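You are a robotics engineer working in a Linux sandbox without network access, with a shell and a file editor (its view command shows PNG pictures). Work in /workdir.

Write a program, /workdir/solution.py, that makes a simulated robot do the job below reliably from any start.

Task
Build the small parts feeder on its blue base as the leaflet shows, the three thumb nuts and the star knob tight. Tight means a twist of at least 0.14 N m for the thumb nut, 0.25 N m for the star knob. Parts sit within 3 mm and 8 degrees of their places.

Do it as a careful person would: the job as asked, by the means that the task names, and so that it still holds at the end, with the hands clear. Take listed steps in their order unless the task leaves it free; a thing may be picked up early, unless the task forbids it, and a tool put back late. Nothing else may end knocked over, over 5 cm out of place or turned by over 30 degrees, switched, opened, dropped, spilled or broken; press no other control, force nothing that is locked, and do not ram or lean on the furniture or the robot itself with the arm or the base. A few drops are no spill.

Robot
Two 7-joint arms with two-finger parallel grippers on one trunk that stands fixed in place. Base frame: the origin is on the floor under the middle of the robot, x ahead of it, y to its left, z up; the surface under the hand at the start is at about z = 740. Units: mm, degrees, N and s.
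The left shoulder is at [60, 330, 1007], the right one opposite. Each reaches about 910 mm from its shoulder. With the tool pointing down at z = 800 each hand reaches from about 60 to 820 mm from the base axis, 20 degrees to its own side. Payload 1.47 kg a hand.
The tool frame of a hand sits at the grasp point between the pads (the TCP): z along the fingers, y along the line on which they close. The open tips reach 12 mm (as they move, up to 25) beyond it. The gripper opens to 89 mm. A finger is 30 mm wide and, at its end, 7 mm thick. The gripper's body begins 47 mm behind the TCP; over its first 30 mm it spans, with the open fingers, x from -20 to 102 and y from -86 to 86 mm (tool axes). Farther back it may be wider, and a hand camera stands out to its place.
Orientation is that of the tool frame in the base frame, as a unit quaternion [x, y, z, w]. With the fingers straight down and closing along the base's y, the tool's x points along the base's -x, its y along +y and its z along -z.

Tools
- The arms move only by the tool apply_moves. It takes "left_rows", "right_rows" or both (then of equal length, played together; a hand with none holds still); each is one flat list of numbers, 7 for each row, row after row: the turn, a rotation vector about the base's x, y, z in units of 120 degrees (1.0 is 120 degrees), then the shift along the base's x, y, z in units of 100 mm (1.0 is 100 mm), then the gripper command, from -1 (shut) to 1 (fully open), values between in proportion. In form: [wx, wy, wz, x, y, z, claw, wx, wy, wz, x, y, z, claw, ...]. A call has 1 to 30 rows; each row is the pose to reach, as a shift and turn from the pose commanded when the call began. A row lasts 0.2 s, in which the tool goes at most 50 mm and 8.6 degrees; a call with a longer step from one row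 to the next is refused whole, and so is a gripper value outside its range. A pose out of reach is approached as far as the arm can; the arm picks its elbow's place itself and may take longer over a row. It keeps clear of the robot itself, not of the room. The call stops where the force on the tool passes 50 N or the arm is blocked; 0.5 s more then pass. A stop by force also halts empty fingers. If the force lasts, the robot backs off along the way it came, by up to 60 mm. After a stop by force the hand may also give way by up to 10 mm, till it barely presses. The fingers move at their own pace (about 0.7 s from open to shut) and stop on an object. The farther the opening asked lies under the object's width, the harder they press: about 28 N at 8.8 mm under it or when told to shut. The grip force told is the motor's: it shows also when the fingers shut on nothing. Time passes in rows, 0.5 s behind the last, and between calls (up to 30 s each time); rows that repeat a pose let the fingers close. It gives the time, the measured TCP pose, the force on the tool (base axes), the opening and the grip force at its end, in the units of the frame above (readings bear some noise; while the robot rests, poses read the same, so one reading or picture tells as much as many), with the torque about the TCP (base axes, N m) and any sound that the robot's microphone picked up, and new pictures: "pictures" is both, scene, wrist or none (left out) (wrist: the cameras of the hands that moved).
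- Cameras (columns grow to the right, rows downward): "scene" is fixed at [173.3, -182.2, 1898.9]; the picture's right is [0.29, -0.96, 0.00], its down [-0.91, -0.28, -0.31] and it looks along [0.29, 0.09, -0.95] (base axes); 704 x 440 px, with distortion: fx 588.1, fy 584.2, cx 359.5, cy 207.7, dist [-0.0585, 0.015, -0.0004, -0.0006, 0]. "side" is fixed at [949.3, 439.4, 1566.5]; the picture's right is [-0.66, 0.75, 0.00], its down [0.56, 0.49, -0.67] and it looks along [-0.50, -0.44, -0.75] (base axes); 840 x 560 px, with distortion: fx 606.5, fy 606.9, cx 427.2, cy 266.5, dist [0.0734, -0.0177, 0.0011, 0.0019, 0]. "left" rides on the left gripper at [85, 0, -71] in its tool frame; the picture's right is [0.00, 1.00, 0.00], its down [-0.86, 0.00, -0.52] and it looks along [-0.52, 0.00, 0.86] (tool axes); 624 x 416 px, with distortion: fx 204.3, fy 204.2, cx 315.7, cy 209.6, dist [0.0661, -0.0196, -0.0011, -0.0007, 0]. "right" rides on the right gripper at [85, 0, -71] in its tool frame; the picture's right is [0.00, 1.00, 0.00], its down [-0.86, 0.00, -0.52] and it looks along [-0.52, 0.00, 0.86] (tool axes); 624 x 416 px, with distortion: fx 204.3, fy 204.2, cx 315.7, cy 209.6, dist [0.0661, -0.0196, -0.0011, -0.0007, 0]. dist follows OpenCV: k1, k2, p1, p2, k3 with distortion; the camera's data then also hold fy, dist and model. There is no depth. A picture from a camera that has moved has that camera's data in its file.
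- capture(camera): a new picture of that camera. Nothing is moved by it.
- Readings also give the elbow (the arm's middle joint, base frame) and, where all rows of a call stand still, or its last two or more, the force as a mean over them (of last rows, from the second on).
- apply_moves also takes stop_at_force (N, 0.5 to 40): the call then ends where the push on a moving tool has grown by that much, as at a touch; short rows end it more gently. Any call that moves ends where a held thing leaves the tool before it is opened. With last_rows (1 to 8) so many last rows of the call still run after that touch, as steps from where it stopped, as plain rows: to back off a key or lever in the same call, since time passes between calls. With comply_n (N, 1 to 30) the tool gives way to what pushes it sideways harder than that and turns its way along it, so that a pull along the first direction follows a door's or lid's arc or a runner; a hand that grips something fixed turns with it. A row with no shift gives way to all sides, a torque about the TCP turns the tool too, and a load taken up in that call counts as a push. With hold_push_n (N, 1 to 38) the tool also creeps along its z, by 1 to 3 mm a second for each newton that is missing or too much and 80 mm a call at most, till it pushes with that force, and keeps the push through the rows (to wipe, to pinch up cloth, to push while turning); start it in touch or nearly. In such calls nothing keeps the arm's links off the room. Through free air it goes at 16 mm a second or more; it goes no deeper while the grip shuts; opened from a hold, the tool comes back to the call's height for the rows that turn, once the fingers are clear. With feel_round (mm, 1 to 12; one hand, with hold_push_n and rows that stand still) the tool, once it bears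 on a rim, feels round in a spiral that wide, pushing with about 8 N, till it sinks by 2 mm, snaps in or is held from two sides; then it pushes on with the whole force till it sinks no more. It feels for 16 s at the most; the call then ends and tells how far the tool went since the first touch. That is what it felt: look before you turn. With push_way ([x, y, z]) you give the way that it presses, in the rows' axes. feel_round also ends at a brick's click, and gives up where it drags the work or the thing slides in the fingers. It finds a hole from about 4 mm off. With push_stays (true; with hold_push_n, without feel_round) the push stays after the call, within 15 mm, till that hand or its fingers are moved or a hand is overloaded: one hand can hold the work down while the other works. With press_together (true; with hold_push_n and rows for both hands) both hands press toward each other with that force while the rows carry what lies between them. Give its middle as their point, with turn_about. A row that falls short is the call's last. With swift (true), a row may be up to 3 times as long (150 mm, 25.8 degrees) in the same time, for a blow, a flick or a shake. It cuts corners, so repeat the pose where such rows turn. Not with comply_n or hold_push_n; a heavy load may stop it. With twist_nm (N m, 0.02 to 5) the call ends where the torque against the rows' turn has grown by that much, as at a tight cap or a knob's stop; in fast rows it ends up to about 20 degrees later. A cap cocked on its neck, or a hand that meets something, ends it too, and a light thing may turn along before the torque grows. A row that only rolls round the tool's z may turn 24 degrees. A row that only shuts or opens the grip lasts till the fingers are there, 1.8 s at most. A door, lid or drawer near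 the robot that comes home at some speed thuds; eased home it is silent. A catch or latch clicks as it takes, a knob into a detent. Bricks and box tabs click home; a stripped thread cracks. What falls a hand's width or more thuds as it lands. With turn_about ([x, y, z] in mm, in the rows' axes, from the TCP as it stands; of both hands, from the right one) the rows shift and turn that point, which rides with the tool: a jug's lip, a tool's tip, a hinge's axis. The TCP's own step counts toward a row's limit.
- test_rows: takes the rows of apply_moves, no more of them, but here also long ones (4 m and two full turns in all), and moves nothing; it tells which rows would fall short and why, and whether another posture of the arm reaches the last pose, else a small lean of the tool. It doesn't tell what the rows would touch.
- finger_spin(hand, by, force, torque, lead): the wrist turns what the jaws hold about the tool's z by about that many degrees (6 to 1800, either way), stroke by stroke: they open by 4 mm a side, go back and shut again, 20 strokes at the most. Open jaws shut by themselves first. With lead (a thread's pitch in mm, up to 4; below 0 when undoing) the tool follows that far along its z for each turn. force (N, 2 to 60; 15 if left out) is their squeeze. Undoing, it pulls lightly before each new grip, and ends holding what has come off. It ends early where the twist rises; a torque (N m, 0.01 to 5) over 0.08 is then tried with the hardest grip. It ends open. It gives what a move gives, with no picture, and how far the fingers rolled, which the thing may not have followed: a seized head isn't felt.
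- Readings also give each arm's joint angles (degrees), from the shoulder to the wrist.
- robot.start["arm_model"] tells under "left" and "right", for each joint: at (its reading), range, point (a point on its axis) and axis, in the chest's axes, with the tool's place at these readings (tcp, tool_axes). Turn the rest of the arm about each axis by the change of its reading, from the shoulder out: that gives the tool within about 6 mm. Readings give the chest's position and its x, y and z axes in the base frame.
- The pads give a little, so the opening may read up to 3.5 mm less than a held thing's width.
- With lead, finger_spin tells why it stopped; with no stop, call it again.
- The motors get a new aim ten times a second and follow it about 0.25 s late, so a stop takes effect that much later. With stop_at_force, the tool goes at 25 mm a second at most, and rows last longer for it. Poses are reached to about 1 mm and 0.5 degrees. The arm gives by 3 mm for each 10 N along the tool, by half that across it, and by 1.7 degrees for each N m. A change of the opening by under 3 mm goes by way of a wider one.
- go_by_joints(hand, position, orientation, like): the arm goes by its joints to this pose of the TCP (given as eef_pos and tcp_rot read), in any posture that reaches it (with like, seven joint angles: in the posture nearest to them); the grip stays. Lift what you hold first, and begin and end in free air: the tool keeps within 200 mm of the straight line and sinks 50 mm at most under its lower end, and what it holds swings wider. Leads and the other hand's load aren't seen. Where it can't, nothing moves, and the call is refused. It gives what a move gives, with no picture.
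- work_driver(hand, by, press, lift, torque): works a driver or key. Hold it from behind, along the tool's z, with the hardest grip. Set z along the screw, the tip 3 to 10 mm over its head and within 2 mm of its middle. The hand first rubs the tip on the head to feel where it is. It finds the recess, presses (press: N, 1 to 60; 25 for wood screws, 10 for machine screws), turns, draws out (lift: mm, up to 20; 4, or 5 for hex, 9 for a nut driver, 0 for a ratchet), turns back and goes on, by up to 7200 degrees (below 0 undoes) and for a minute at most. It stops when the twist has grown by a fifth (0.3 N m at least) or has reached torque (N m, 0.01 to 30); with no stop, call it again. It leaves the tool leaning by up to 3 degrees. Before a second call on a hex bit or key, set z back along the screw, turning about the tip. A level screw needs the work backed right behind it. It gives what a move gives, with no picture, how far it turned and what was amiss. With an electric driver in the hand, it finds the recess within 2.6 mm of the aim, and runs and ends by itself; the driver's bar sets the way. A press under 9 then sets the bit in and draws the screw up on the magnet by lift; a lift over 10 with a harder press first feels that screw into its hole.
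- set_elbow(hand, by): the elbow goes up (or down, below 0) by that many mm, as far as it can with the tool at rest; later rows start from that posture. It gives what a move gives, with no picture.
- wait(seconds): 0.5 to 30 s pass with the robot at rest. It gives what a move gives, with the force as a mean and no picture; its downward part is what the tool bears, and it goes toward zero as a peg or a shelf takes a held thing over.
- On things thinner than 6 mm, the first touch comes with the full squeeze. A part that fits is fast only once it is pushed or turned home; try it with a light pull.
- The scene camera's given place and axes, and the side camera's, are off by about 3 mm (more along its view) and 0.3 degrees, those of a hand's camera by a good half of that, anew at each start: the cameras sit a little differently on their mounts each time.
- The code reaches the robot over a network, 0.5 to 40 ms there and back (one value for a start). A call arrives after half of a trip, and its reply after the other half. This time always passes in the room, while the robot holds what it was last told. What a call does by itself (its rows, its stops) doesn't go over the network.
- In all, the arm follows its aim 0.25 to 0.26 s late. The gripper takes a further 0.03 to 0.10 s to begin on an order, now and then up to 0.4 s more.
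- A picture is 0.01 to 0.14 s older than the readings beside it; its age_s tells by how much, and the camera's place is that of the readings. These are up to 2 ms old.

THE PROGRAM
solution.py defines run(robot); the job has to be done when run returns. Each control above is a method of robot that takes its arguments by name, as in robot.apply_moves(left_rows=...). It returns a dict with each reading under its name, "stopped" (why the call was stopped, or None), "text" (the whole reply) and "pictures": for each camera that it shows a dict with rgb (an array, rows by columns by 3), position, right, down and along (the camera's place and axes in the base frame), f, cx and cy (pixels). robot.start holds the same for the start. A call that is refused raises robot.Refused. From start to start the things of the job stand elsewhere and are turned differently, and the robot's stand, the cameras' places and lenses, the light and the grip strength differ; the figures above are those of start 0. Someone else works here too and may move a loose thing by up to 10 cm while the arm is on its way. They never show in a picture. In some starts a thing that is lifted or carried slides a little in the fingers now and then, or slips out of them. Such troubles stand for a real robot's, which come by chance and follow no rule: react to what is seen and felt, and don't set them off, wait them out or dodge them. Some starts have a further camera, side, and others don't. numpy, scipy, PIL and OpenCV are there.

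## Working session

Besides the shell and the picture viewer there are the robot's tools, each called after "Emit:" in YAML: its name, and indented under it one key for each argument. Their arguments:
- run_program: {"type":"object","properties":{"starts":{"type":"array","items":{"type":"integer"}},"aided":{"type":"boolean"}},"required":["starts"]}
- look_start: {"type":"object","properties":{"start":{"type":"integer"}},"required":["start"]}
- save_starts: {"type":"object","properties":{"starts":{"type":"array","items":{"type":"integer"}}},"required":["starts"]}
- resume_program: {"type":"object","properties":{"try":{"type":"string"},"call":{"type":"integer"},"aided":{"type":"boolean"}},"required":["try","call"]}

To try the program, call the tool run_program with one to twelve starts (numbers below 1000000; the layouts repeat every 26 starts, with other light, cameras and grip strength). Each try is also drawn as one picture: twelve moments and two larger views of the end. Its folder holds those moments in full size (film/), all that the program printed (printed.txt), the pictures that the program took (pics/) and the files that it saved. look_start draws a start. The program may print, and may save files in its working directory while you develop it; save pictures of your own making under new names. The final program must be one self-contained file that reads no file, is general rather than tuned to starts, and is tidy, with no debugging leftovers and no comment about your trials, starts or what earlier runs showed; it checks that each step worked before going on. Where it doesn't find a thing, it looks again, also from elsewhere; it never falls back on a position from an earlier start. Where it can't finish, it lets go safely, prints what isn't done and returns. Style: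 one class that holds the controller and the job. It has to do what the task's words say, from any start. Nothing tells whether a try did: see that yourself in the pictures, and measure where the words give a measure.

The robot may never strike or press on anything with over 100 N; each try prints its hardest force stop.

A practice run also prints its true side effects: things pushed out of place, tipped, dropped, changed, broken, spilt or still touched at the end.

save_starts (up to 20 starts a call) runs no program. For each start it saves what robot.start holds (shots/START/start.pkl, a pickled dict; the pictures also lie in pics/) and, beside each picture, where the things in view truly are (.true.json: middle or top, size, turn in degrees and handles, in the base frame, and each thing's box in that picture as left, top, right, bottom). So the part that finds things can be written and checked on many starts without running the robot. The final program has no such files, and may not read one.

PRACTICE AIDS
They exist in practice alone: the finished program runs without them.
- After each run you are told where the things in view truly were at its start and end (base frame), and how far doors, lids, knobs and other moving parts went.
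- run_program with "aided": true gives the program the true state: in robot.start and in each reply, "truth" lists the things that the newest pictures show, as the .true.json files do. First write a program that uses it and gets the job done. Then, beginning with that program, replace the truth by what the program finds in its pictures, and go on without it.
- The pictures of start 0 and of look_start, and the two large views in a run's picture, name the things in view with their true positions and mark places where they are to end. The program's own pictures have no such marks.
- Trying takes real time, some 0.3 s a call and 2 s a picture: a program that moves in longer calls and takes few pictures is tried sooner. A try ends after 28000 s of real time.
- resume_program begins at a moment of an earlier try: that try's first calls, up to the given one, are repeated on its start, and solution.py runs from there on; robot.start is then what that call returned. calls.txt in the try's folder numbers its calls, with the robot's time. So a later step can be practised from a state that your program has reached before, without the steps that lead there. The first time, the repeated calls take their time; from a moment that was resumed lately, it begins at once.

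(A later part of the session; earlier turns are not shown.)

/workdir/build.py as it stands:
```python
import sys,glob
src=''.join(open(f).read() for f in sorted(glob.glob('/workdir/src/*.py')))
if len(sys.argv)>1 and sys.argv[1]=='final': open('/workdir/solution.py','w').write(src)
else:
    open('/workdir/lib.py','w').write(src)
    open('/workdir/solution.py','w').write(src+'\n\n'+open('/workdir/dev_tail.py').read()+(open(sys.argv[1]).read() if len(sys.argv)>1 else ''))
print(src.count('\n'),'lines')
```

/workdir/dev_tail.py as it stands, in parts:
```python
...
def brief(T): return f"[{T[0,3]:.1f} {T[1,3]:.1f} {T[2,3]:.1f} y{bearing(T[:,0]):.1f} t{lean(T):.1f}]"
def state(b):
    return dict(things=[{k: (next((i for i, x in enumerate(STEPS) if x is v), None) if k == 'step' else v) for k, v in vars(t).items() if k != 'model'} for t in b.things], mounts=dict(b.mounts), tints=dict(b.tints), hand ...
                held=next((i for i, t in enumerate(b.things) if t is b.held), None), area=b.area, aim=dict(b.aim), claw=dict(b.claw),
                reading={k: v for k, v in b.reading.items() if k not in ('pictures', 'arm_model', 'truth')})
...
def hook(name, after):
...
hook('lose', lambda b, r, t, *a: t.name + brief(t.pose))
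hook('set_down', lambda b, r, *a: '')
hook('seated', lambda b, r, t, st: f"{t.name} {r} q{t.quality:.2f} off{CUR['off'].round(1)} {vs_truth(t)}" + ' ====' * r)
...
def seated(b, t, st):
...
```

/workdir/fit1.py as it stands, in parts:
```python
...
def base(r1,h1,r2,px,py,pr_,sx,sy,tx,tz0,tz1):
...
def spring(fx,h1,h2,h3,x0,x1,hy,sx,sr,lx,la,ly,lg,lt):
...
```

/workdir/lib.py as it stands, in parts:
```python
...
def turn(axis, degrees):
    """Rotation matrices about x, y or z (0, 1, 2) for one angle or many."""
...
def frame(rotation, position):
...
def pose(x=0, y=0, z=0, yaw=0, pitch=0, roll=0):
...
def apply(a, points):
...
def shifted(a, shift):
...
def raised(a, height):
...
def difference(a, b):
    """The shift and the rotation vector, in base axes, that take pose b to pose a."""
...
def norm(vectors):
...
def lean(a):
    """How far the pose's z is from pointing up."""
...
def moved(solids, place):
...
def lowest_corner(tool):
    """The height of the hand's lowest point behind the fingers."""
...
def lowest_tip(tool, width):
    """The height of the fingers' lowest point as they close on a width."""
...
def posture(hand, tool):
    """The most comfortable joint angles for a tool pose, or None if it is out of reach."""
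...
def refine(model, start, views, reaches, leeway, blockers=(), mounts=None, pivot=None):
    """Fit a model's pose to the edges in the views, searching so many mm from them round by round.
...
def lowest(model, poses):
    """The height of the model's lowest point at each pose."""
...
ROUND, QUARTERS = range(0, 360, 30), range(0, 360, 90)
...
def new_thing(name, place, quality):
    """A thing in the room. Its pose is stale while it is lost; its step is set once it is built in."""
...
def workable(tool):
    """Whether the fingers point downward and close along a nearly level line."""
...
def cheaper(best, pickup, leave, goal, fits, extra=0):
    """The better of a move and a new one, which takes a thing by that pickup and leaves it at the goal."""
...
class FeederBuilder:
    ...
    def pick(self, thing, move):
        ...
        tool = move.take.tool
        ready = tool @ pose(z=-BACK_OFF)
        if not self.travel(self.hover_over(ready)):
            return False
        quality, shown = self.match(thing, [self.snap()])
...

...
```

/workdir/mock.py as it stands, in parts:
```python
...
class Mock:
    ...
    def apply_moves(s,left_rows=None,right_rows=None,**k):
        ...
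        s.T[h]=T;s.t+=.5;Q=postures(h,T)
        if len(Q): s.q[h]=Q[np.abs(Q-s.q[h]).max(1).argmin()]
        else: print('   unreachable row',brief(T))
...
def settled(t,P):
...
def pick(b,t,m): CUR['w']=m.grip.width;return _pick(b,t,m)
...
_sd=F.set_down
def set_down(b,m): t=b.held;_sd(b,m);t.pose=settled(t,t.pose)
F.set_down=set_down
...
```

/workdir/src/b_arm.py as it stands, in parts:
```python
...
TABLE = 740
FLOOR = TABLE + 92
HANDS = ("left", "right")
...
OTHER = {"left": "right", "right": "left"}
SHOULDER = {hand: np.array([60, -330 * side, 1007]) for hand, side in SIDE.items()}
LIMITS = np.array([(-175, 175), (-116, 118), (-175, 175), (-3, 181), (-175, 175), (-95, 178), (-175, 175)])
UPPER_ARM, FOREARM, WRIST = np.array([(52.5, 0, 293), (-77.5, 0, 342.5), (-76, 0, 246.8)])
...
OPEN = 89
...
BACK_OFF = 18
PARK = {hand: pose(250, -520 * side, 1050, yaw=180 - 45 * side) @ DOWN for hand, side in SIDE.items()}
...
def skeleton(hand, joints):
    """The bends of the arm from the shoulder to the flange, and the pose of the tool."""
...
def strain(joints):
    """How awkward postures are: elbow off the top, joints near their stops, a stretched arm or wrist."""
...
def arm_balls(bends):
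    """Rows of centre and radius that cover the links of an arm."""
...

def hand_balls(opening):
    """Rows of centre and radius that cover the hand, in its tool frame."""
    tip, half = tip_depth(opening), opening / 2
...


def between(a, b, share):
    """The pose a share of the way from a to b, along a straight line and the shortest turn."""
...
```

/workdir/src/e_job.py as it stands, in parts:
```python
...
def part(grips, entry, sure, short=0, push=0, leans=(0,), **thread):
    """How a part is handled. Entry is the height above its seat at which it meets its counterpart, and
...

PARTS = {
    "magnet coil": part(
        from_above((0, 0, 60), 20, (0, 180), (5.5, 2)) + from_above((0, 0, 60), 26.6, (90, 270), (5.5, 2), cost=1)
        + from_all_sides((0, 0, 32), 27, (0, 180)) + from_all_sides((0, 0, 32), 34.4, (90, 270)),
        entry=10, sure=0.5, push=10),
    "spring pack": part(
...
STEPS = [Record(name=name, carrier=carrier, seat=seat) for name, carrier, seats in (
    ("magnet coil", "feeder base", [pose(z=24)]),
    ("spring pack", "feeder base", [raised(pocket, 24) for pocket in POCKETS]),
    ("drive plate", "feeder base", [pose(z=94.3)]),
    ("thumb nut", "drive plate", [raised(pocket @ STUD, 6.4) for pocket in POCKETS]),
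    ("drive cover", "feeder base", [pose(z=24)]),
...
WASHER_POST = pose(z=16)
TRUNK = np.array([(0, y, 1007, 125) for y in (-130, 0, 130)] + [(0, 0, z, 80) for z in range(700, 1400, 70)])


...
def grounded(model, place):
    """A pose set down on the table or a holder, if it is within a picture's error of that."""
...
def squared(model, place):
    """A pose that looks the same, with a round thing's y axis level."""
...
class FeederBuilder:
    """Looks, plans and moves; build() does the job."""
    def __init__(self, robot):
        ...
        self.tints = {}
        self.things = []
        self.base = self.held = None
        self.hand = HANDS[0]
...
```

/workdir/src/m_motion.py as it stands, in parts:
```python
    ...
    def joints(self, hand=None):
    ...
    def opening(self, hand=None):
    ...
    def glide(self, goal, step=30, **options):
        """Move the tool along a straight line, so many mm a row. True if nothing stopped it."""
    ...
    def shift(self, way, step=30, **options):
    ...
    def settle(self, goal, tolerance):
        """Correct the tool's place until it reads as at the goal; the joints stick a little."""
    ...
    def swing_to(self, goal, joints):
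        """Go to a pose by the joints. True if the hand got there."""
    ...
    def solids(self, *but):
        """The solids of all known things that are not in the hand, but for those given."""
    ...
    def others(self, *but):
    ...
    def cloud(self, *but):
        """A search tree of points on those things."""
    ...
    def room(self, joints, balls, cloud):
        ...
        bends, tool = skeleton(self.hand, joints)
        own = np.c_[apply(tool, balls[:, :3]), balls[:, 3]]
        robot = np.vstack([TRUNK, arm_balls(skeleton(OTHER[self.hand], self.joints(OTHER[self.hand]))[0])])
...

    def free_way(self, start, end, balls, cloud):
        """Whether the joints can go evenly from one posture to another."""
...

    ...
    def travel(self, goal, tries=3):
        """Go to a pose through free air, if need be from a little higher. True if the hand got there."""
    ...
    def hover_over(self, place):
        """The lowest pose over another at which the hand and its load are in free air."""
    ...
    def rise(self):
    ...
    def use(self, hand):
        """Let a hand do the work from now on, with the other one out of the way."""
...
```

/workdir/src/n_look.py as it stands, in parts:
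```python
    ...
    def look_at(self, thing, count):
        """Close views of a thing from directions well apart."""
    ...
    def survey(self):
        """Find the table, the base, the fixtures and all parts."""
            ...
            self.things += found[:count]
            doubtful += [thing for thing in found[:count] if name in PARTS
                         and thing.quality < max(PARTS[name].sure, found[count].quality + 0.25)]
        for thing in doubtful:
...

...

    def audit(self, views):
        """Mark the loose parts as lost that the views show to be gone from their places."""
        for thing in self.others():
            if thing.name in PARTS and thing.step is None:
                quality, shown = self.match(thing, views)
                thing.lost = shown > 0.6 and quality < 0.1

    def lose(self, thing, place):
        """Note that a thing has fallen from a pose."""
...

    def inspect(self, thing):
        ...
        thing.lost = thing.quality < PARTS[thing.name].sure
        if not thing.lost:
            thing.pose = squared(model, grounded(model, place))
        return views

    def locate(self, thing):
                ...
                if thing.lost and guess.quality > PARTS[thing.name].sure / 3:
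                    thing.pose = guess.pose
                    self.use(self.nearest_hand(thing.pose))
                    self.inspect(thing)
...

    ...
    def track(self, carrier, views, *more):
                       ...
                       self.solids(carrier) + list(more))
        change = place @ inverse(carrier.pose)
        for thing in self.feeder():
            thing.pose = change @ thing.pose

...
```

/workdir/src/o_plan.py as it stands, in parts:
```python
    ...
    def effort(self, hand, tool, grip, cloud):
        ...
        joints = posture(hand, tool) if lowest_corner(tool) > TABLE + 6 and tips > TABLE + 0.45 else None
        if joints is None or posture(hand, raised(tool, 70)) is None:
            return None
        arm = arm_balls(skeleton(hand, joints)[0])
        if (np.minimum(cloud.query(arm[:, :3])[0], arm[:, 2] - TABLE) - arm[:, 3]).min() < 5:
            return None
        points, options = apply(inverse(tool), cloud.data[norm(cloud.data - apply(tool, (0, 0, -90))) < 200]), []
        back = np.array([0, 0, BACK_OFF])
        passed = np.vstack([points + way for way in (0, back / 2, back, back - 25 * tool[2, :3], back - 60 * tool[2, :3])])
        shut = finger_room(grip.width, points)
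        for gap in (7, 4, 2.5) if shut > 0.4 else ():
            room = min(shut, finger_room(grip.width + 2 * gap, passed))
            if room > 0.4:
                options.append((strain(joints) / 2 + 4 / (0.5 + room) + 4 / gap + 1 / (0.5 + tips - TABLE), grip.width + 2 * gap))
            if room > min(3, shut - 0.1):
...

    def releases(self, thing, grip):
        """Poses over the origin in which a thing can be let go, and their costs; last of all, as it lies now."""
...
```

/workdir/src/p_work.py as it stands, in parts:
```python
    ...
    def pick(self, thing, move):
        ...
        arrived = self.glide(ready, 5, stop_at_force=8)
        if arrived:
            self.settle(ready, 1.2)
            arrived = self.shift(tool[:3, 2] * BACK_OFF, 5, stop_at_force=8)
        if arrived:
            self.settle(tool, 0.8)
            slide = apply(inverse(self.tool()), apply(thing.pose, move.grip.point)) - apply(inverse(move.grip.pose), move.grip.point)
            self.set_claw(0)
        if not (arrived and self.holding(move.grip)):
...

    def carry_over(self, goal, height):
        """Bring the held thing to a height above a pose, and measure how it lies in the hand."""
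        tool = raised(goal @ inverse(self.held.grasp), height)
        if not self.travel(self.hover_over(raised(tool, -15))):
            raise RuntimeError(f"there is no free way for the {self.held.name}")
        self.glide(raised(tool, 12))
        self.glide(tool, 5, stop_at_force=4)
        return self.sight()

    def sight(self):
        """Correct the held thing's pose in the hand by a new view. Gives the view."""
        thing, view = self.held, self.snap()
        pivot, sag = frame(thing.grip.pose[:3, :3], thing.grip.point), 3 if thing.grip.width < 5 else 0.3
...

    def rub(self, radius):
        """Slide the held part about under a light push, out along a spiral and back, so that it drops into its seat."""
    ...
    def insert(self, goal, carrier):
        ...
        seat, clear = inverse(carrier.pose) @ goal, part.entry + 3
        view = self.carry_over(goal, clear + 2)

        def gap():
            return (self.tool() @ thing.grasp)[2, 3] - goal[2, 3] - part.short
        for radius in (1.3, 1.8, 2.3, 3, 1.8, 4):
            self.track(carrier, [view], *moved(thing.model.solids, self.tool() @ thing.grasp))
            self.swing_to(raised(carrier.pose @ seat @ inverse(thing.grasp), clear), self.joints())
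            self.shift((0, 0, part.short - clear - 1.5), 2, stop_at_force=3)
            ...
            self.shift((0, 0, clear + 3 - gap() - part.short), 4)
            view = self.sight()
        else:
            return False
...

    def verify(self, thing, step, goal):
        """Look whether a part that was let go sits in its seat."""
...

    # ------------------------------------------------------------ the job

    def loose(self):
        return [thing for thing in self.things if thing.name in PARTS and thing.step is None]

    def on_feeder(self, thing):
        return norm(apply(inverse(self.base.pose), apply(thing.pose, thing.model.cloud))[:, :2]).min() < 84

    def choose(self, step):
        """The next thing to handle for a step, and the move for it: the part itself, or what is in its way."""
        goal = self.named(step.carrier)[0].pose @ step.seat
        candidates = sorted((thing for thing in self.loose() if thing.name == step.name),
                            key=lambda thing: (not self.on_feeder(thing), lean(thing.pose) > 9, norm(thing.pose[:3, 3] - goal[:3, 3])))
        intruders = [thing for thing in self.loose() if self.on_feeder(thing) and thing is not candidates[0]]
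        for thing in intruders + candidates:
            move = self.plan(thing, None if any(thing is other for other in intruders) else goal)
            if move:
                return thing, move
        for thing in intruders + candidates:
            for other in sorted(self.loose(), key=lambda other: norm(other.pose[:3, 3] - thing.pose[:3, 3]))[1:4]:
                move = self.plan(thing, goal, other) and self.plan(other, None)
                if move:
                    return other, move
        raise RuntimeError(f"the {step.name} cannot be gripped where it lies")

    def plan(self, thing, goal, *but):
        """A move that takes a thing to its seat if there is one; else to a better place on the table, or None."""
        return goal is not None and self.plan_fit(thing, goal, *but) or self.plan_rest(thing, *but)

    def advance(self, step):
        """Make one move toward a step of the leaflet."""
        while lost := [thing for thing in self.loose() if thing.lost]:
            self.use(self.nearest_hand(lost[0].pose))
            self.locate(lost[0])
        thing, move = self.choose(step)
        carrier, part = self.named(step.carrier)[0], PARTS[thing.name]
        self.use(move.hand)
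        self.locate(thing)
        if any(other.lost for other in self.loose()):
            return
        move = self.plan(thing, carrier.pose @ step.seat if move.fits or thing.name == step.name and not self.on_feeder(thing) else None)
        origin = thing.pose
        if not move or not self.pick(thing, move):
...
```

View /workdir/v/a.png

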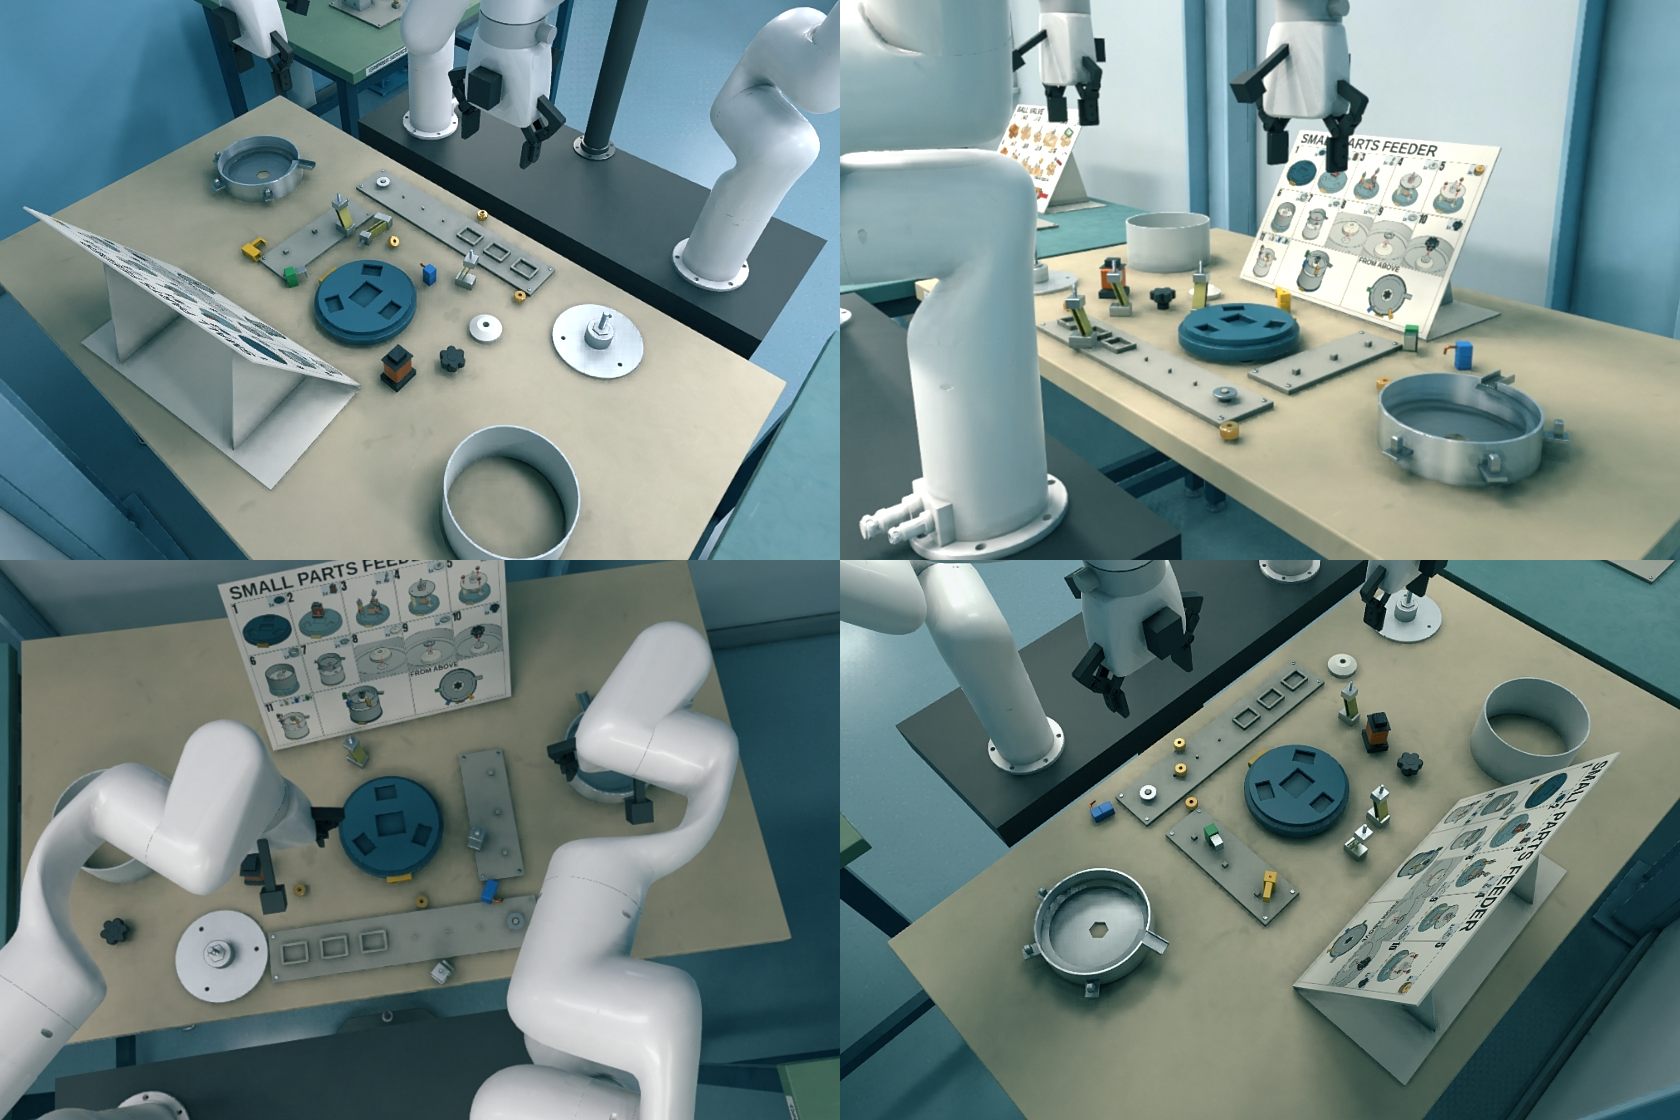

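```bash
cd /workdir; python3 - <<'E'
def sub(p,a,b,n=1):
    s=open(p).read();assert s.count(a)>=1,(p,a);open(p,'w').write(s.replace(a,b) if n==0 else s.replace(a,b,n))
def between(p,a,b,new):
    s=open(p).read();i=s.index(a);j=s.index(b,i) if b else len(s);open(p,'w').write(s[:i]+new+s[j:])
# --- robot body
sub('src/e_job.py','''TRUNK = np.array([(0, y, 1007, 125) for y in (-130, 0, 130)] + [(0, 0, z, 80) for z in range(700, 1400, 70)])
''','')
sub('src/b_arm.py','''LIMITS =''','''TRUNK = np.array([(0, y, 1007, 110) for y in (-130, 0, 130)] + [(0, 0, z, 80) for z in range(700, 1400, 70)]
                 + [(*SHOULDER[hand][:2], z, 60) for hand in HANDS for z in range(760, 1000, 40)])
LIMITS =''')
sub('src/b_arm.py','''def between(a, b, share):''','''def least_gap(balls, others):
    return (norm(balls[:, None, :3] - others[:, :3]) - balls[:, 3:] - others[:, 3]).min()


def between(a, b, share):''')
sub('src/b_arm.py','''def hand_balls(opening):
    """Rows of centre and radius that cover the hand, in its tool frame."""''','''def hand_balls(opening):
    """Rows of centre and radius that cover the hand, in its tool frame."""''')
between('src/m_motion.py','''        own = np.c_[apply(tool, balls[:, :3]), balls[:, 3]]''','''    def free_way(''','''        load, arm = np.c_[apply(tool, balls[:, :3]), balls[:, 3]], arm_balls(bends)
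        other = arm_balls(skeleton(OTHER[self.hand], self.joints(OTHER[self.hand]))[0])
        own = np.vstack([load, arm])
        nearest = np.minimum(cloud.query(own[:, :3], distance_upper_bound=150)[0], own[:, 2] - FLOOR)
        return min(least_gap(np.vstack([load, arm[-5:]]), np.vstack([TRUNK, other])), (nearest - own[:, 3]).min())

''')
sub('src/o_plan.py','''        if (np.minimum(cloud.query(arm[:, :3])[0], arm[:, 2] - TABLE) - arm[:, 3]).min() < 5:
            return None
''','''        if (np.minimum(cloud.query(arm[:, :3])[0], arm[:, 2] - TABLE) - arm[:, 3]).min() < 5:
            return None
        balls = hand_balls(OPEN)
        if least_gap(np.vstack([np.c_[apply(tool, balls[:, :3]), balls[:, 3]], arm[-5:]]), TRUNK) < 10:
            return None
        cost = strain(joints) / 2 + 1 / (0.5 + tips - TABLE) + 5 * sum(
            name == hand and norm(difference(tool, place)) < 20 for name, place in self.failures)
''')
sub('src/o_plan.py','''(strain(joints) / 2 + 4 / (0.5 + room) + 4 / gap + 1 / (0.5 + tips - TABLE), grip''','''(cost + 4 / (0.5 + room) + 4 / gap, grip''')
sub('src/e_job.py','''        self.things = []
''','''        self.things, self.failures = [], []
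''')
# --- base as a part
sub('src/e_job.py','''PARTS = {
''','''PARTS = {
    "feeder base": part([], entry=0, sure=0.6),
''')
sub('src/n_look.py','''            if thing.name in PARTS and thing.step is None:
                quality''','''            if thing.name in PARTS and thing.step is None and (thing is not self.base or len(self.feeder()) < 5):
                quality''')
sub('src/n_look.py','''        if not thing.lost:
            thing.pose = squared(model, grounded(model, place))
''','''        if not thing.lost and thing is self.base:
            self.move_feeder(grounded(model, place) @ inverse(thing.pose))
        elif not thing.lost:
            thing.pose = squared(model, grounded(model, place))
''')
sub('src/n_look.py','''        change = place @ inverse(carrier.pose)
        for thing''','''        self.move_feeder(place @ inverse(carrier.pose))

    def move_feeder(self, change):
        for thing''')
sub('src/n_look.py','''                    thing.pose = guess.pose
''','''                    change = guess.pose @ inverse(thing.pose)
                    for moving in self.feeder() if thing is self.base else [thing]:
                        moving.pose = change @ moving.pose
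''')
# --- handling
sub('src/p_work.py','''        if arrived:
            self.settle(ready, 1.2)
            arrived = self.shift(tool[:3, 2] * BACK_OFF, 5, stop_at_force=8)
        if arrived:
            self.settle(tool, 0.8)
            slide''','''        if arrived:
            self.settle(ready, 1.2)
            if self.shift(tool[:3, 2] * BACK_OFF, 5, stop_at_force=8):
                self.settle(tool, 0.8)
            arrived = norm(self.tool()[:3, 3] - tool[:3, 3]) < 2.5
        if arrived:
            slide''')
between('src/p_work.py','    def carry_over(','    def sight(','''    def carry_over(self, goal, height):
        """Bring the held thing to a height above a pose. True if there was a way."""
        tool = raised(goal @ inverse(self.held.grasp), height)
        if not self.travel(self.hover_over(raised(tool, -15))):
            return False
        self.sight()
        tool = raised(goal @ inverse(self.held.grasp), height)
        self.glide(raised(tool, 12))
        self.glide(tool, 5, stop_at_force=4)
        return True

''')
between('src/p_work.py','    def set_down(','    def rub(','''    def set_down(self, goal, opening):
        """Put the held thing on the table or a holder. True if there was a way."""
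        if not self.carry_over(goal, 8):
            return False
        self.swing_to(raised(goal @ inverse(self.held.grasp), 8), self.joints())
        self.shift((0, 0, -8.5), 2, stop_at_force=4)
        self.withdraw(opening)
        return True

''')
sub('src/p_work.py','''        view = self.carry_over(goal, clear + 2)

''','''        if not self.carry_over(goal, clear + 2):
            return False

''')
sub('src/p_work.py','''            self.track(carrier, [view], *moved(thing.model.solids, self.tool() @ thing.grasp))
''','''            views, load = [self.sight()], moved(thing.model.solids, self.tool() @ thing.grasp)
            self.track(carrier, views, *load)
            if carrier is self.base and len(self.feeder()) < 5 and self.gone(carrier, views, *load):
                carrier.lost = True
                return False
''')
sub('src/p_work.py','''            view = self.sight()
        else:''','''        else:''')
between('src/n_look.py','    def audit(','    def lose(','''    def gone(self, thing, views, *more):
        quality, shown = self.match(thing, views, *more)
        return shown > 0.6 and quality < 0.1

    def audit(self, views):
        """Mark the loose parts as lost that the views show to be gone from their places."""
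        for thing in self.loose():
            thing.lost = thing.lost or self.gone(thing, views)

''')
between('src/p_work.py','    def verify(','    # ------------------------------------------------------------ the job','''    def verify(self, steps, things):
        """Look whether parts sit in the seats of their steps."""
        views = self.look_at(things[0], 2) if len(things) == 1 else self.look_at(self.base, 3)
        self.track(self.named(steps[0].carrier)[0], views)
        for step, thing in zip(steps, things):
            leeway = (3, 3, 3, 3, 3, 5 if thing.model.period else 0.01)
            thing.pose, thing.step = refine(thing.model, thing.pose, views, (4, 3, 2, 1.5, 1, 0.7), leeway, self.solids(thing)), None
            thing.quality = self.match(thing, views)[0]
            if thing.quality < 0.5 * PARTS[thing.name].sure or not self.seated(thing, step):
                self.locate(thing)
                self.seated(thing, step)

''')
between('src/p_work.py','    def loose(',None,'''    def loose(self):
        return [thing for thing in self.things[1:] if thing.name in PARTS and thing.step is None]

    def on_feeder(self, thing):
        return norm(apply(inverse(self.base.pose), apply(thing.pose, thing.model.cloud))[:, :2]).min() < 84

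    def choose(self, step):
        """The thing to handle next for a step, the part itself or what is in its way; its seat, if it
        is to go there; and the move for it. None if nothing can be gripped."""
        seat = self.named(step.carrier)[0].pose @ step.seat
        parts = sorted((thing for thing in self.loose() if thing.name == step.name),
                       key=lambda thing: (not self.on_feeder(thing), lean(thing.pose) > 9, norm(thing.pose[:3, 3] - seat[:3, 3])))
        intruders = [thing for thing in self.loose() if self.on_feeder(thing) and thing is not parts[0]]
        options = [(thing, None) for thing in intruders] + [(thing, seat) for thing in parts]
        for thing, goal in options:
            if move := self.plan(thing, goal):
                return thing, goal, move
        for thing, goal in options:
            for other in sorted(self.loose(), key=lambda other: norm(other.pose[:3, 3] - thing.pose[:3, 3]))[1:4]:
                if move := self.plan(thing, goal, other) and self.plan(other, None):
                    return other, None, move
        for thing, _ in options:
            thing.lost = True
        return None

    def plan(self, thing, goal, *but):
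        """A move that takes a thing to its seat if there is one; else to a better place on the table, or None."""
        return goal is not None and self.plan_fit(thing, goal, *but) or self.plan_rest(thing, *but)

    def lost(self):
        return [thing for thing in [self.base] + self.loose() if thing.lost]

    def advance(self, step):
        """Make one move toward a step of the leaflet."""
        while self.lost():
            self.use(self.nearest_hand(self.lost()[0].pose))
            self.locate(self.lost()[0])
        if step.name == "drive plate":
            springs = self.named("spring pack")
            self.verify([spring.step for spring in springs], springs)
        if step is not self.open_steps()[0] or not (choice := self.choose(step)):
            return
        thing, goal, move = choice
        self.use(move.hand)
        self.locate(thing)
        if self.lost() or not (move := self.plan(thing, goal)):
            return
        origin, thread = thing.pose, PARTS[thing.name].thread
        if not self.pick(thing, move):
            self.failures.append((move.hand, move.take.tool))
        elif move.fits and self.insert(move.goal, self.named(step.carrier)[0]):
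            tight = not thread or self.tighten(**thread)
            self.withdraw(move.leave.opening)
            thing.pose = move.goal
            self.verify([step], [thing])
            if thing.step and not tight:
                raise RuntimeError(f"the {thing.name} does not come tight")
        elif move.fits or not self.set_down(move.goal, move.leave.opening):
            self.failures.append((move.hand, move.leave.tool))
            self.rise()
            if not self.set_down(origin, move.take.opening):
                raise RuntimeError(f"there is no free way for the {thing.name}")

    def open_steps(self):
        return [step for step in STEPS if not any(thing.step is step for thing in self.things)]

    def build(self):
        tries = []
        try:
            self.survey()
            while steps := self.open_steps():
                tries.append(steps[0])
                if sum(step is steps[0] for step in tries) > 12:
                    raise RuntimeError(f"the {steps[0].name} would not go in")
                try:
                    self.advance(steps[0])
                except InterruptedError:
                    self.withdraw(self.opening() + 14)
        except (RuntimeError, self.robot.Refused) as trouble:
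            print(f"Stopped: {trouble}. Not done: {', '.join(step.name for step in self.open_steps())}.")
            self.let_go()
        self.travel(PARK[self.hand])

    def let_go(self):
        """Lower what is in the hand until something bears it, and leave it there."""
        thing, self.held = self.held, None
        if thing:
            self.shift((0, 0, TABLE - lowest(thing.model, self.tool() @ thing.grasp)), 4, stop_at_force=4)
            self.withdraw(self.opening() + 14)


def run(robot):
    FeederBuilder(robot).build()
''')
sub('src/n_look.py','''if name in PARTS
                         and''','''if name in PARTS
                         and''')
sub('mock.py','''        if len(Q): s.q[h]=Q[np.abs(Q-s.q[h]).max(1).argmin()]''','''        if len(Q): s.q[h]=Q[(np.abs(Q-s.q[h]).max(1)+10*strain(Q)).argmin()]''')
sub('dev_tail.py',"hook('set_down', lambda b, r, *a: '')","hook('set_down', lambda b, r, *a: str(r))\nhook('gone', lambda b, r, t, *a: t.name if r else None)")
sub('dev_tail.py',"area=b.area,","area=b.area, failures=list(b.failures),")
sub('mock.py',"def set_down(b,m): t=b.held;_sd(b,m);t.pose=settled(t,t.pose)","def set_down(b,*m):\n    t=b.held;r=_sd(b,*m)\n    if r: t.pose=settled(t,t.pose)\n    return r")
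E
python3 build.py;export OMP_NUM_THREADS=1 OPENBLAS_NUM_THREADS=1; (STEP=13 python3 mock.py 40 43 > /tmp/m1.txt 2>&1 & python3 mock.py 27 > /tmp/m2.txt 2>&1; wait); cat /tmp/m1.txt /tmp/m2.txt | head -40;  grep -h -E "FAILED|REST" /tmp/mock/{40,43}.txt | cut -c1-200
```

```text
1815 lines
40 t 210 calls 153 cpu 46 rests 2 failed 1 open 0
Stopped: the track wiper would not go in. Not done: track wiper.
43 t 486 calls 347 cpu 56 rests 12 failed 0 open 1
   unreachable row [323.8 -681.7 770.9 y150.0 t105.0]
   unreachable row [329.4 -684.9 770.4 y150.0 t105.0]
27 t 1283 calls 532 cpu 104 rests 2 failed 0 open 0
   50.4 #0 plan air jet REST left c48.2 w34 take[216.9 -86.5 768.8 y-85.3 t178.9] o42 leave[412.0 167.2 769.4 y-85.3 t178.9] o48 goal[429.1 168.2 749.8 y94.7 t90.2] (0.5s)
   61.4 #0 plan air jet REST left c47.5 w34 take[216.9 -86.5 768.9 y-85.3 t178.9] o42 leave[412.0 167.2 769.4 y-85.3 t178.9] o48 goal[429.1 168.2 749.8 y94.7 t90.2] (0.4s)
   83.4 #0 plan air jet REST left c11.1 w34.5 take[391.8 173.9 767.8 y6.6 t119.8] o48 leave[410.2 160.0 777.1 y-180.0 t150.0] o48 goal[429.1 168.2 740.5 y-90.0 t0.0] (0.4s)
   91.8 #0 plan air jet REST left c11.1 w34.5 take[391.8 173.9 767.8 y6.6 t119.8] o48 leave[410.2 160.0 777.1 y-180.0 t150.0] o48 goal[429.1 168.2 740.5 y-90.0 t0.0] (0.3s)
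   95.2 #0 travel FAILED [376.2 172.8 962.8 y6.6 t119.8] (12.8s)
   95.2 #0 plan air jet REST right c12.2 w34.5 take[391.8 173.9 767.8 y6.6 t119.8] o48 leave[412.5 180.4 777.1 y120.0 t150.0] o48 goal[429.1 168.2 740.5 y-150.0 t0.0] (0.6s)
  108.4 #0 plan air jet REST right c11.5 w34.5 take[391.8 173.9 767.8 y6.6 t119.8] o48 leave[412.5 180.4 777.1 y120.0 t150.0] o48 goal[429.1 168.2 740.5 y-150.0 t0.0] (0.5s)
   75.3 #0 plan track wiper REST right c52.2 w34 take[353.9 -200.4 777.6 y79.5 t144.9] o48 leave[415.9 -470.1 777.7 y79.5 t144.9] o48 goal[400.5 -462.9 752.5 y81.1 t88.9] (1.6s)
   88.8 #0 plan track wiper REST right c52.3 w34 take[353.9 -200.4 777.2 y79.5 t144.9] o48 leave[415.9 -470.1 777.7 y79.5 t144.9] o48 goal[400.5 -462.9 752.5 y81.1 t88.9] (1.4s)
  112.3 #0 plan track wiper REST right c45.2 w34 take[416.5 -467.8 771.9 y78.8 t174.8] o48 leave[416.4 -477.9 772.4 y78.8 t174.8] o48 goal[400.5 -472.9 752.5 y81.1 t88.9] (0.2s)
  124.9 #0 plan track wiper REST right c45.2 w34 take[416.5 -467.8 771.9 y78.8 t174.8] o48 leave[416.4 -477.9 772.4 y78.8 t174.8] o48 goal[400.5 -472.9 752.5 y81.1 t88.9] (0.3s)
  148.2 #0 plan track wiper REST right c45.2 w34 take[416.4 -477.9 771.9 y78.8 t174.8] o48 leave[416.4 -487.9 772.4 y78.8 t174.8] o48 goal[400.5 -482.9 752.5 y81.1 t88.9] (0.3s)
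  158.3 #0 plan track wiper REST right c45.2 w34 take[416.4 -477.9 771.9 y78.8 t174.8] o48 leave[416.4 -487.9 772.4 y78.8 t174.8] o48 goal[400.5 -482.9 752.5 y81.1 t88.9] (0.2s)
  181.6 #0 plan track wiper REST right c45.1 w34 take[416.4 -487.9 771.9 y78.8 t174.8] o48 leave[416.4 -497.9 772.4 y78.8 t174.8] o48 goal[400.5 -492.9 752.5 y81.1 t88.9] (0.3s)
  191.7 #0 plan track wiper REST right c45.1 w34 take[416.4 -487.9 771.9 y78.8 t174.8] o48 leave[416.4 -497.9 772.4 y78.8 t174.8] o48 goal[400.5 -492.9 752.5 y81.1 t88.9] (0.3s)
  215.1 #0 plan track wiper REST right c45.1 w34 take[416.4 -497.9 771.9 y78.8 t174.8] o48 leave[416.4 -507.9 772.4 y78.8 t174.8] o48 goal[400.5 -502.9 752.5 y81.1 t88.9] (0.3s)
  225.2 #0 plan track wiper REST right c45.1 w34 take[416.4 -497.9 771.9 y78.8 t174.8] o48 leave[416.4 -507.9 772.4 y78.8 t174.8] o48 goal[400.5 -502.9 752.5 y81.1 t88.9] (0.3s)
  248.6 #0 plan track wiper REST right c45.1 w34 take[416.4 -507.9 771.9 y78.8 t174.8] o48 leave[416.4 -507.9 772.4 y78.8 t174.8] o48 goal[400.5 -502.9 752.5 y81.1 t88.9] (0.3s)
  258.7 #0 plan track wiper REST right c45.1 w34 take[416.4 -507.9 771.9 y78.8 t174.8] o48 leave[416.4 -507.9 772.4 y78.8 t174.8] o48 goal[400.5 -502.9 752.5 y81.1 t88.9] (0.3s)
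  282.0 #0 plan track wiper REST right c45.1 w34 take[416.4 -507.9 771.9 y78.8 t174.8] o48 leave[416.4 -507.9 772.4 y78.8 t174.8] o48 goal[400.5 -502.9 752.5 y81.1 t88.9] (0.4s)
  292.1 #0 plan track wiper REST right c45.1 w34 take[416.4 -507.9 771.9 y78.8 t174.8] o48 leave[416.4 -507.9 772.4 y78.8 t174.8] o48 goal[400.5 -502.9 752.5 y81.1 t88.9] (0.4s)
  315.4 #0 plan track wiper REST right c45.1 w34 take[416.4 -507.9 771.9 y78.8 t174.8] o48 leave[416.4 -507.9 772.4 y78.8 t174.8] o48 goal[400.5 -502.9 752.5 y81.1 t88.9] (0.4s)
  325.5 #0 plan track wiper REST right c45.1 w34 take[416.4 -507.9 771.9 y78.8 t174.8] o48 leave[416.4 -507.9 772.4 y78.8 t174.8] o48 goal[400.5 -502.9 752.5 y81.1 t88.9] (0.3s)
  348.9 #0 plan track wiper REST right c45.1 w34 take[416.4 -507.9 771.9 y78.8 t174.8] o48 leave[416.4 -507.9 772.4 y78.8 t174.8] o48 goal[400.5 -502.9 752.5 y81.1 t88.9] (0.3s)
  359.0 #0 plan track wiper REST right c45.1 w34 take[416.4 -507.9 771.9 y78.8 t174.8] o48 leave[416.4 -507.9 772.4 y78.8 t174.8] o48 goal[400.5 -502.9 752.5 y81.1 t88.9] (0.4s)
  382.3 #0 plan track wiper REST right c45.1 w34 take[416.4 -507.9 771.9 y78.8 t174.8] o48 leave[416.4 -507.9 772.4 y78.8 t174.8] o48 goal[400.5 -502.9 752.5 y81.1 t88.9] (0.3s)
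  392.4 #0 plan track wiper REST right c45.1 w34 take[416.4 -507.9 771.9 y78.8 t174.8] o48 leave[416.4 -507.9 772.4 y78.8 t174.8] o48 goal[400.5 -502.9 752.5 y81.1 t88.9] (0.3s)
  415.7 #0 plan track wiper REST right c45.1 w34 take[416.4 -507.9 771.9 y78.8 t174.8] o48 leave[416.4 -507.9 772.4 y78.8 t174.8] o48 goal[400.5 -502.9 752.5 y81.1 t88.9] (0.3s)
  425.8 #0 plan track wiper REST right c45.1 w34 take[416.4 -507.9 771.9 y78.8 t174.8] o48 leave[416.4 -507.9 772.4 y78.8 t174.8] o48 goal[400.5 -502.9 752.5 y81.1 t88.9] (0.3s)
  449.1 #0 plan track wiper REST right c45.1 w34 take[416.4 -507.9 771.9 y78.8 t174.8] o48 leave[416.4 -507.9 772.4 y78.8 t174.8] o48 goal[400.5 -502.9 752.5 y81.1 t88.9] (0.3s)
  459.2 #0 plan track wiper REST right c45.1 w34 take[416.4 -507.9 771.9 y78.8 t174.8] o48 leave[416.4 -507.9 772.4 y78.8 t174.8] o48 goal[400.5 -502.9 752.5 y81.1 t88.9] (0.3s)
```

```bash
cd /workdir; cat > ed.py <<'E'
def sub(p,a,b,n=1):
    s=open(p).read();assert s.count(a)>=1,(p,a);open(p,'w').write(s.replace(a,b) if n==0 else s.replace(a,b,n))
def between(p,a,b,new):
    s=open(p).read();i=s.index(a);j=s.index(b,i) if b else len(s);open(p,'w').write(s[:i]+new+s[j:])
E
python3 - <<'E'
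from ed import *
sub('src/o_plan.py','''        if joints is None or posture(hand, raised(tool, 70)) is None:
''','''        ready = tool @ pose(z=-BACK_OFF)
        if joints is None or posture(hand, ready) is None or posture(hand, raised(ready, 70)) is None:
''')
between('src/o_plan.py','    def releases(',None,'''    def releases(self, thing, as_it_lies):
        """Grips with poses over the origin in which they can let a thing go, and their costs, the cheapest
        first. These leave it upright or nearer to that, or else as it lies now."""
        now, found = lean(thing.pose), []
        for grip in (grip for grip in PARTS[thing.name].grips if workable(thing.pose @ grip.pose)):
            turns = [(pose(pitch=tilt * sign) @ pose(yaw=-grip.yaw), tilt % 90 / 10 + 20 * (tilt > 45))
                     for tilt in PARTS[thing.name].leans for sign in (1, -1) if tilt == 0 < sign or 0 < tilt < now - 40]
            for place, cost in [(frame(thing.pose[:3, :3], (0, 0, 0)), 0)] if as_it_lies else turns:
                tool = place @ grip.pose
                if workable(tool):
                    rest = 0.5 - lowest(thing.model, place)
                    height = max(rest, 1.5 - lowest_tip(tool, grip.width), 7 - lowest_corner(tool))
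                    cost += (height - rest) / 1.5 + 2 * (2 + tool[2, 2] + (thing.pose @ grip.pose)[2, 2])
                    found += [(cost, grip, raised(place, height))] * int(height < rest + 6)
        return sorted(found, key=lambda release: release[0] + release[1].cost)

    def plan_rest(self, thing, *but):
        """The best way to put a thing on a free spot, or None. If it cannot be raised from
        where it lies, it is moved and turned so that it can."""
        cloud, best = self.cloud(thing, *but), None
        spots = {hand: self.free_spots(thing, cloud, hand) for hand in HANDS}

        @functools.cache
        def leads_on(x, y, yaw):
            there = new_thing(thing.name, pose(x, y, yaw=yaw) @ frame(thing.pose[:3, :3], (0, 0, 0)), 0)
            there.pose = raised(there.pose, TABLE - lowest(thing.model, there.pose))
            return any(move.cost < 10 for _, grip, _ in self.releases(there, False)[:40] for move in self.pickups(there, grip, cloud))

        for as_it_lies in (False, True)[:1 + int(lean(thing.pose) > 9)]:
            for cost, grip, place in [] if best else self.releases(thing, as_it_lies):
                if best and cost + grip.cost + 8 > best.cost:
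                    break
                for move in self.pickups(thing, grip, cloud):
                    for (spot, toll), yaw in itertools.product(spots[move.hand], ROUND):
                        if best is None or cost + move.cost + toll + 2.5 < best.cost:
                            goal = pose(*spot, yaw=yaw) @ place
                            better = cheaper(best, move, self.effort(move.hand, goal @ grip.pose, grip, cloud), goal, False, cost + toll)
                            if better is not best and (not as_it_lies or leads_on(*spot[:2], yaw)):
                                best = better
        return best
''')
E
python3 build.py;export OMP_NUM_THREADS=1 OPENBLAS_NUM_THREADS=1; (STEP=13 python3 mock.py 43 > /tmp/m1.txt 2>&1 & STEP=13 python3 mock.py 40 > /tmp/m2.txt 2>&1; wait); cat /tmp/m1.txt /tmp/m2.txt | head -40;  grep -h -E "FAILED|REST" /tmp/mock/{40,43}.txt | cut -c1-200 | head -20
```

```text
1828 lines
Still running in the background as job /tmp/bash_jobs.1000/3d6387cb2455 (pid 5490).
```

```bash
cat /tmp/m1.txt /tmp/m2.txt; grep -h -E "FAILED|REST" /tmp/mock/40.txt | cut -c1-200 | head; kill -- -$(cat /tmp/bash_jobs.1000/3d6387cb2455/pid)
```

```text
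Stopped: the track wiper would not go in. Not done: track wiper.
43 t 182 calls 145 cpu 420 rests 0 failed 4 open 1
   50.4 #0 plan air jet REST left c48.2 w34 take[216.9 -86.5 768.8 y-85.3 t178.9] o42 leave[412.0 167.2 769.4 y-85.3 t178.9] o48 goal[429.1 168.2 749.8 y94.7 t90.2] (0.5s)
   61.4 #0 plan air jet REST left c47.5 w34 take[216.9 -86.5 768.9 y-85.3 t178.9] o42 leave[412.0 167.2 769.4 y-85.3 t178.9] o48 goal[429.1 168.2 749.8 y94.7 t90.2] (0.4s)
   83.4 #0 plan air jet REST left c11.1 w34.5 take[391.8 173.9 767.8 y6.6 t119.8] o48 leave[410.2 160.0 777.1 y-180.0 t150.0] o48 goal[429.1 168.2 740.5 y-90.0 t0.0] (0.4s)
   91.8 #0 plan air jet REST left c11.1 w34.5 take[391.8 173.9 767.8 y6.6 t119.8] o48 leave[410.2 160.0 777.1 y-180.0 t150.0] o48 goal[429.1 168.2 740.5 y-90.0 t0.0] (0.3s)
   95.2 #0 travel FAILED [376.2 172.8 962.8 y6.6 t119.8] (12.8s)
   95.2 #0 plan air jet REST right c12.2 w34.5 take[391.8 173.9 767.8 y6.6 t119.8] o48 leave[412.5 180.4 777.1 y120.0 t150.0] o48 goal[429.1 168.2 740.5 y-150.0 t0.0] (0.6s)
  108.4 #0 plan air jet REST right c11.5 w34.5 take[391.8 173.9 767.8 y6.6 t119.8] o48 leave[412.5 180.4 777.1 y120.0 t150.0] o48 goal[429.1 168.2 740.5 y-150.0 t0.0] (0.5s)
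```

```bash
cd /workdir; export OMP_NUM_THREADS=1 OPENBLAS_NUM_THREADS=1; cat > /tmp/h2.py <<'E'
for st in STEPS[13:15]:
    t=next(t for t in b.loose() if t.name==st.name);t.pose=b.named(st.carrier)[0].pose@st.seat;t.step=st
t=b.named('track wiper')[0];print(t.pose)
t.pose=shifted(t.pose,(60,-270,0));t.pose=raised(t.pose,TABLE-lowest(t.model,t.pose));print(t.pose)
cloud=b.cloud(t)
for yaw in (0,90,180,270):
    P=t.pose.copy();P[:3,:3]=turn(2,yaw)@P[:3,:3];g=new_thing(t.name,P,0)
    R=b.releases(g,False);print(yaw,len(R))
    for c,grip,pl in R[:8]:
        T=P@grip.pose
        print('  ',round(c,1),round(grip.cost,1),grip.width,brief(T),round(lowest_corner(T)-TABLE,1),round(lowest_tip(T,grip.width)-TABLE,1),[ (m.hand,round(m.cost,1)) for m in b.pickups(g,grip,cloud)])
    t0=time.time();print([(i,m.hand,round(m.cost,1)) for i,(c,grip,pl) in enumerate(R) for m in b.pickups(g,grip,cloud)],time.time()-t0)
sys.exit()
E
STEP=13 HOOK=/tmp/h2.py timeout 100 python3 mock.py 43 2>&1 | cut -c1-250|head -70
```

```text
[[   0.07   -0.19    0.98  338.51]
 [   0.42   -0.89   -0.2  -193.2 ]
 [   0.91    0.42    0.02  752.45]
 [   0.      0.      0.      1.  ]]
[[   0.07   -0.19    0.98  398.51]
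 [   0.42   -0.89   -0.2  -463.2 ]
 [   0.91    0.42    0.02  751.95]
 [   0.      0.      0.      1.  ]]
0 131
   1.3 0.0 18 [434.1 -465.3 763.1 y-33.8 t130.9] -14.1 -12.4 []
   1.3 0.0 18 [436.4 -467.3 760.1 y-46.6 t118.0] -43.0 -13.1 []
   1.3 0.0 18 [436.4 -467.3 760.1 y133.4 t118.0] -5.5 -13.1 []
   1.4 0.0 18 [431.0 -463.6 765.4 y-24.9 t142.6] 10.5 -10.6 []
   1.6 0.0 18 [437.8 -469.2 756.5 y112.8 t104.7] -21.0 -12.6 []
   1.6 0.0 18 [437.8 -469.2 756.5 y-67.2 t104.7] -68.8 -12.6 []
   1.3 0.4 18 [430.2 -462.7 766.9 y-33.8 t130.9] -10.3 -8.6 []
   1.3 0.4 18 [438.0 -467.9 759.3 y-33.8 t130.9] -17.9 -16.1 []
[] 0.038544654846191406
90 131
   1.3 0.0 18 [400.7 -427.6 763.1 y56.2 t130.9] -14.1 -12.4 []
   1.3 0.0 18 [402.6 -425.3 760.1 y43.4 t118.0] -43.0 -13.1 []
   1.3 0.0 18 [402.6 -425.3 760.1 y-136.6 t118.0] -5.5 -13.1 []
   1.4 0.0 18 [398.9 -430.8 765.4 y65.1 t142.6] 10.5 -10.6 []
   1.6 0.0 18 [404.5 -424.0 756.5 y-157.2 t104.7] -21.0 -12.6 []
   1.6 0.0 18 [404.5 -424.0 756.5 y22.8 t104.7] -68.8 -12.6 []
   1.3 0.4 18 [398.1 -431.5 766.9 y56.2 t130.9] -10.3 -8.6 []
   1.3 0.4 18 [403.3 -423.7 759.3 y56.2 t130.9] -17.9 -16.1 []
[] 0.04216957092285156
180 131
   1.3 0.0 18 [362.9 -461.0 763.1 y146.2 t130.9] -14.1 -12.4 []
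   1.3 0.0 18 [360.6 -459.1 760.1 y133.4 t118.0] -43.0 -13.1 []
   1.3 0.0 18 [360.6 -459.1 760.1 y-46.6 t118.0] -5.5 -13.1 []
   1.4 0.0 18 [366.1 -462.8 765.4 y155.1 t142.6] 10.5 -10.6 []
   1.6 0.0 18 [359.3 -457.2 756.5 y-67.2 t104.7] -21.0 -12.6 []
   1.6 0.0 18 [359.3 -457.2 756.5 y112.8 t104.7] -68.8 -12.6 []
   1.3 0.4 18 [366.8 -463.6 766.9 y146.2 t130.9] -10.3 -8.6 []
   1.3 0.4 18 [359.0 -458.4 759.3 y146.2 t130.9] -17.9 -16.1 []
[] 0.03910088539123535
270 131
   1.3 0.0 18 [396.4 -498.8 763.1 y-123.8 t130.9] -14.1 -12.4 []
   1.3 0.0 18 [394.4 -501.1 760.1 y-136.6 t118.0] -43.0 -13.1 []
   1.3 0.0 18 [394.4 -501.1 760.1 y43.4 t118.0] -5.5 -13.1 []
   1.4 0.0 18 [398.1 -495.6 765.4 y-114.9 t142.6] 10.5 -10.6 []
   1.6 0.0 18 [392.5 -502.4 756.5 y22.8 t104.7] -21.0 -12.6 []
   1.6 0.0 18 [392.5 -502.4 756.5 y-157.2 t104.7] -68.8 -12.6 []
   1.3 0.4 18 [399.0 -494.9 766.9 y-123.8 t130.9] -10.3 -8.6 []
   1.3 0.4 18 [393.8 -502.7 759.3 y-123.8 t130.9] -17.9 -16.1 []
[] 0.03896927833557129
```

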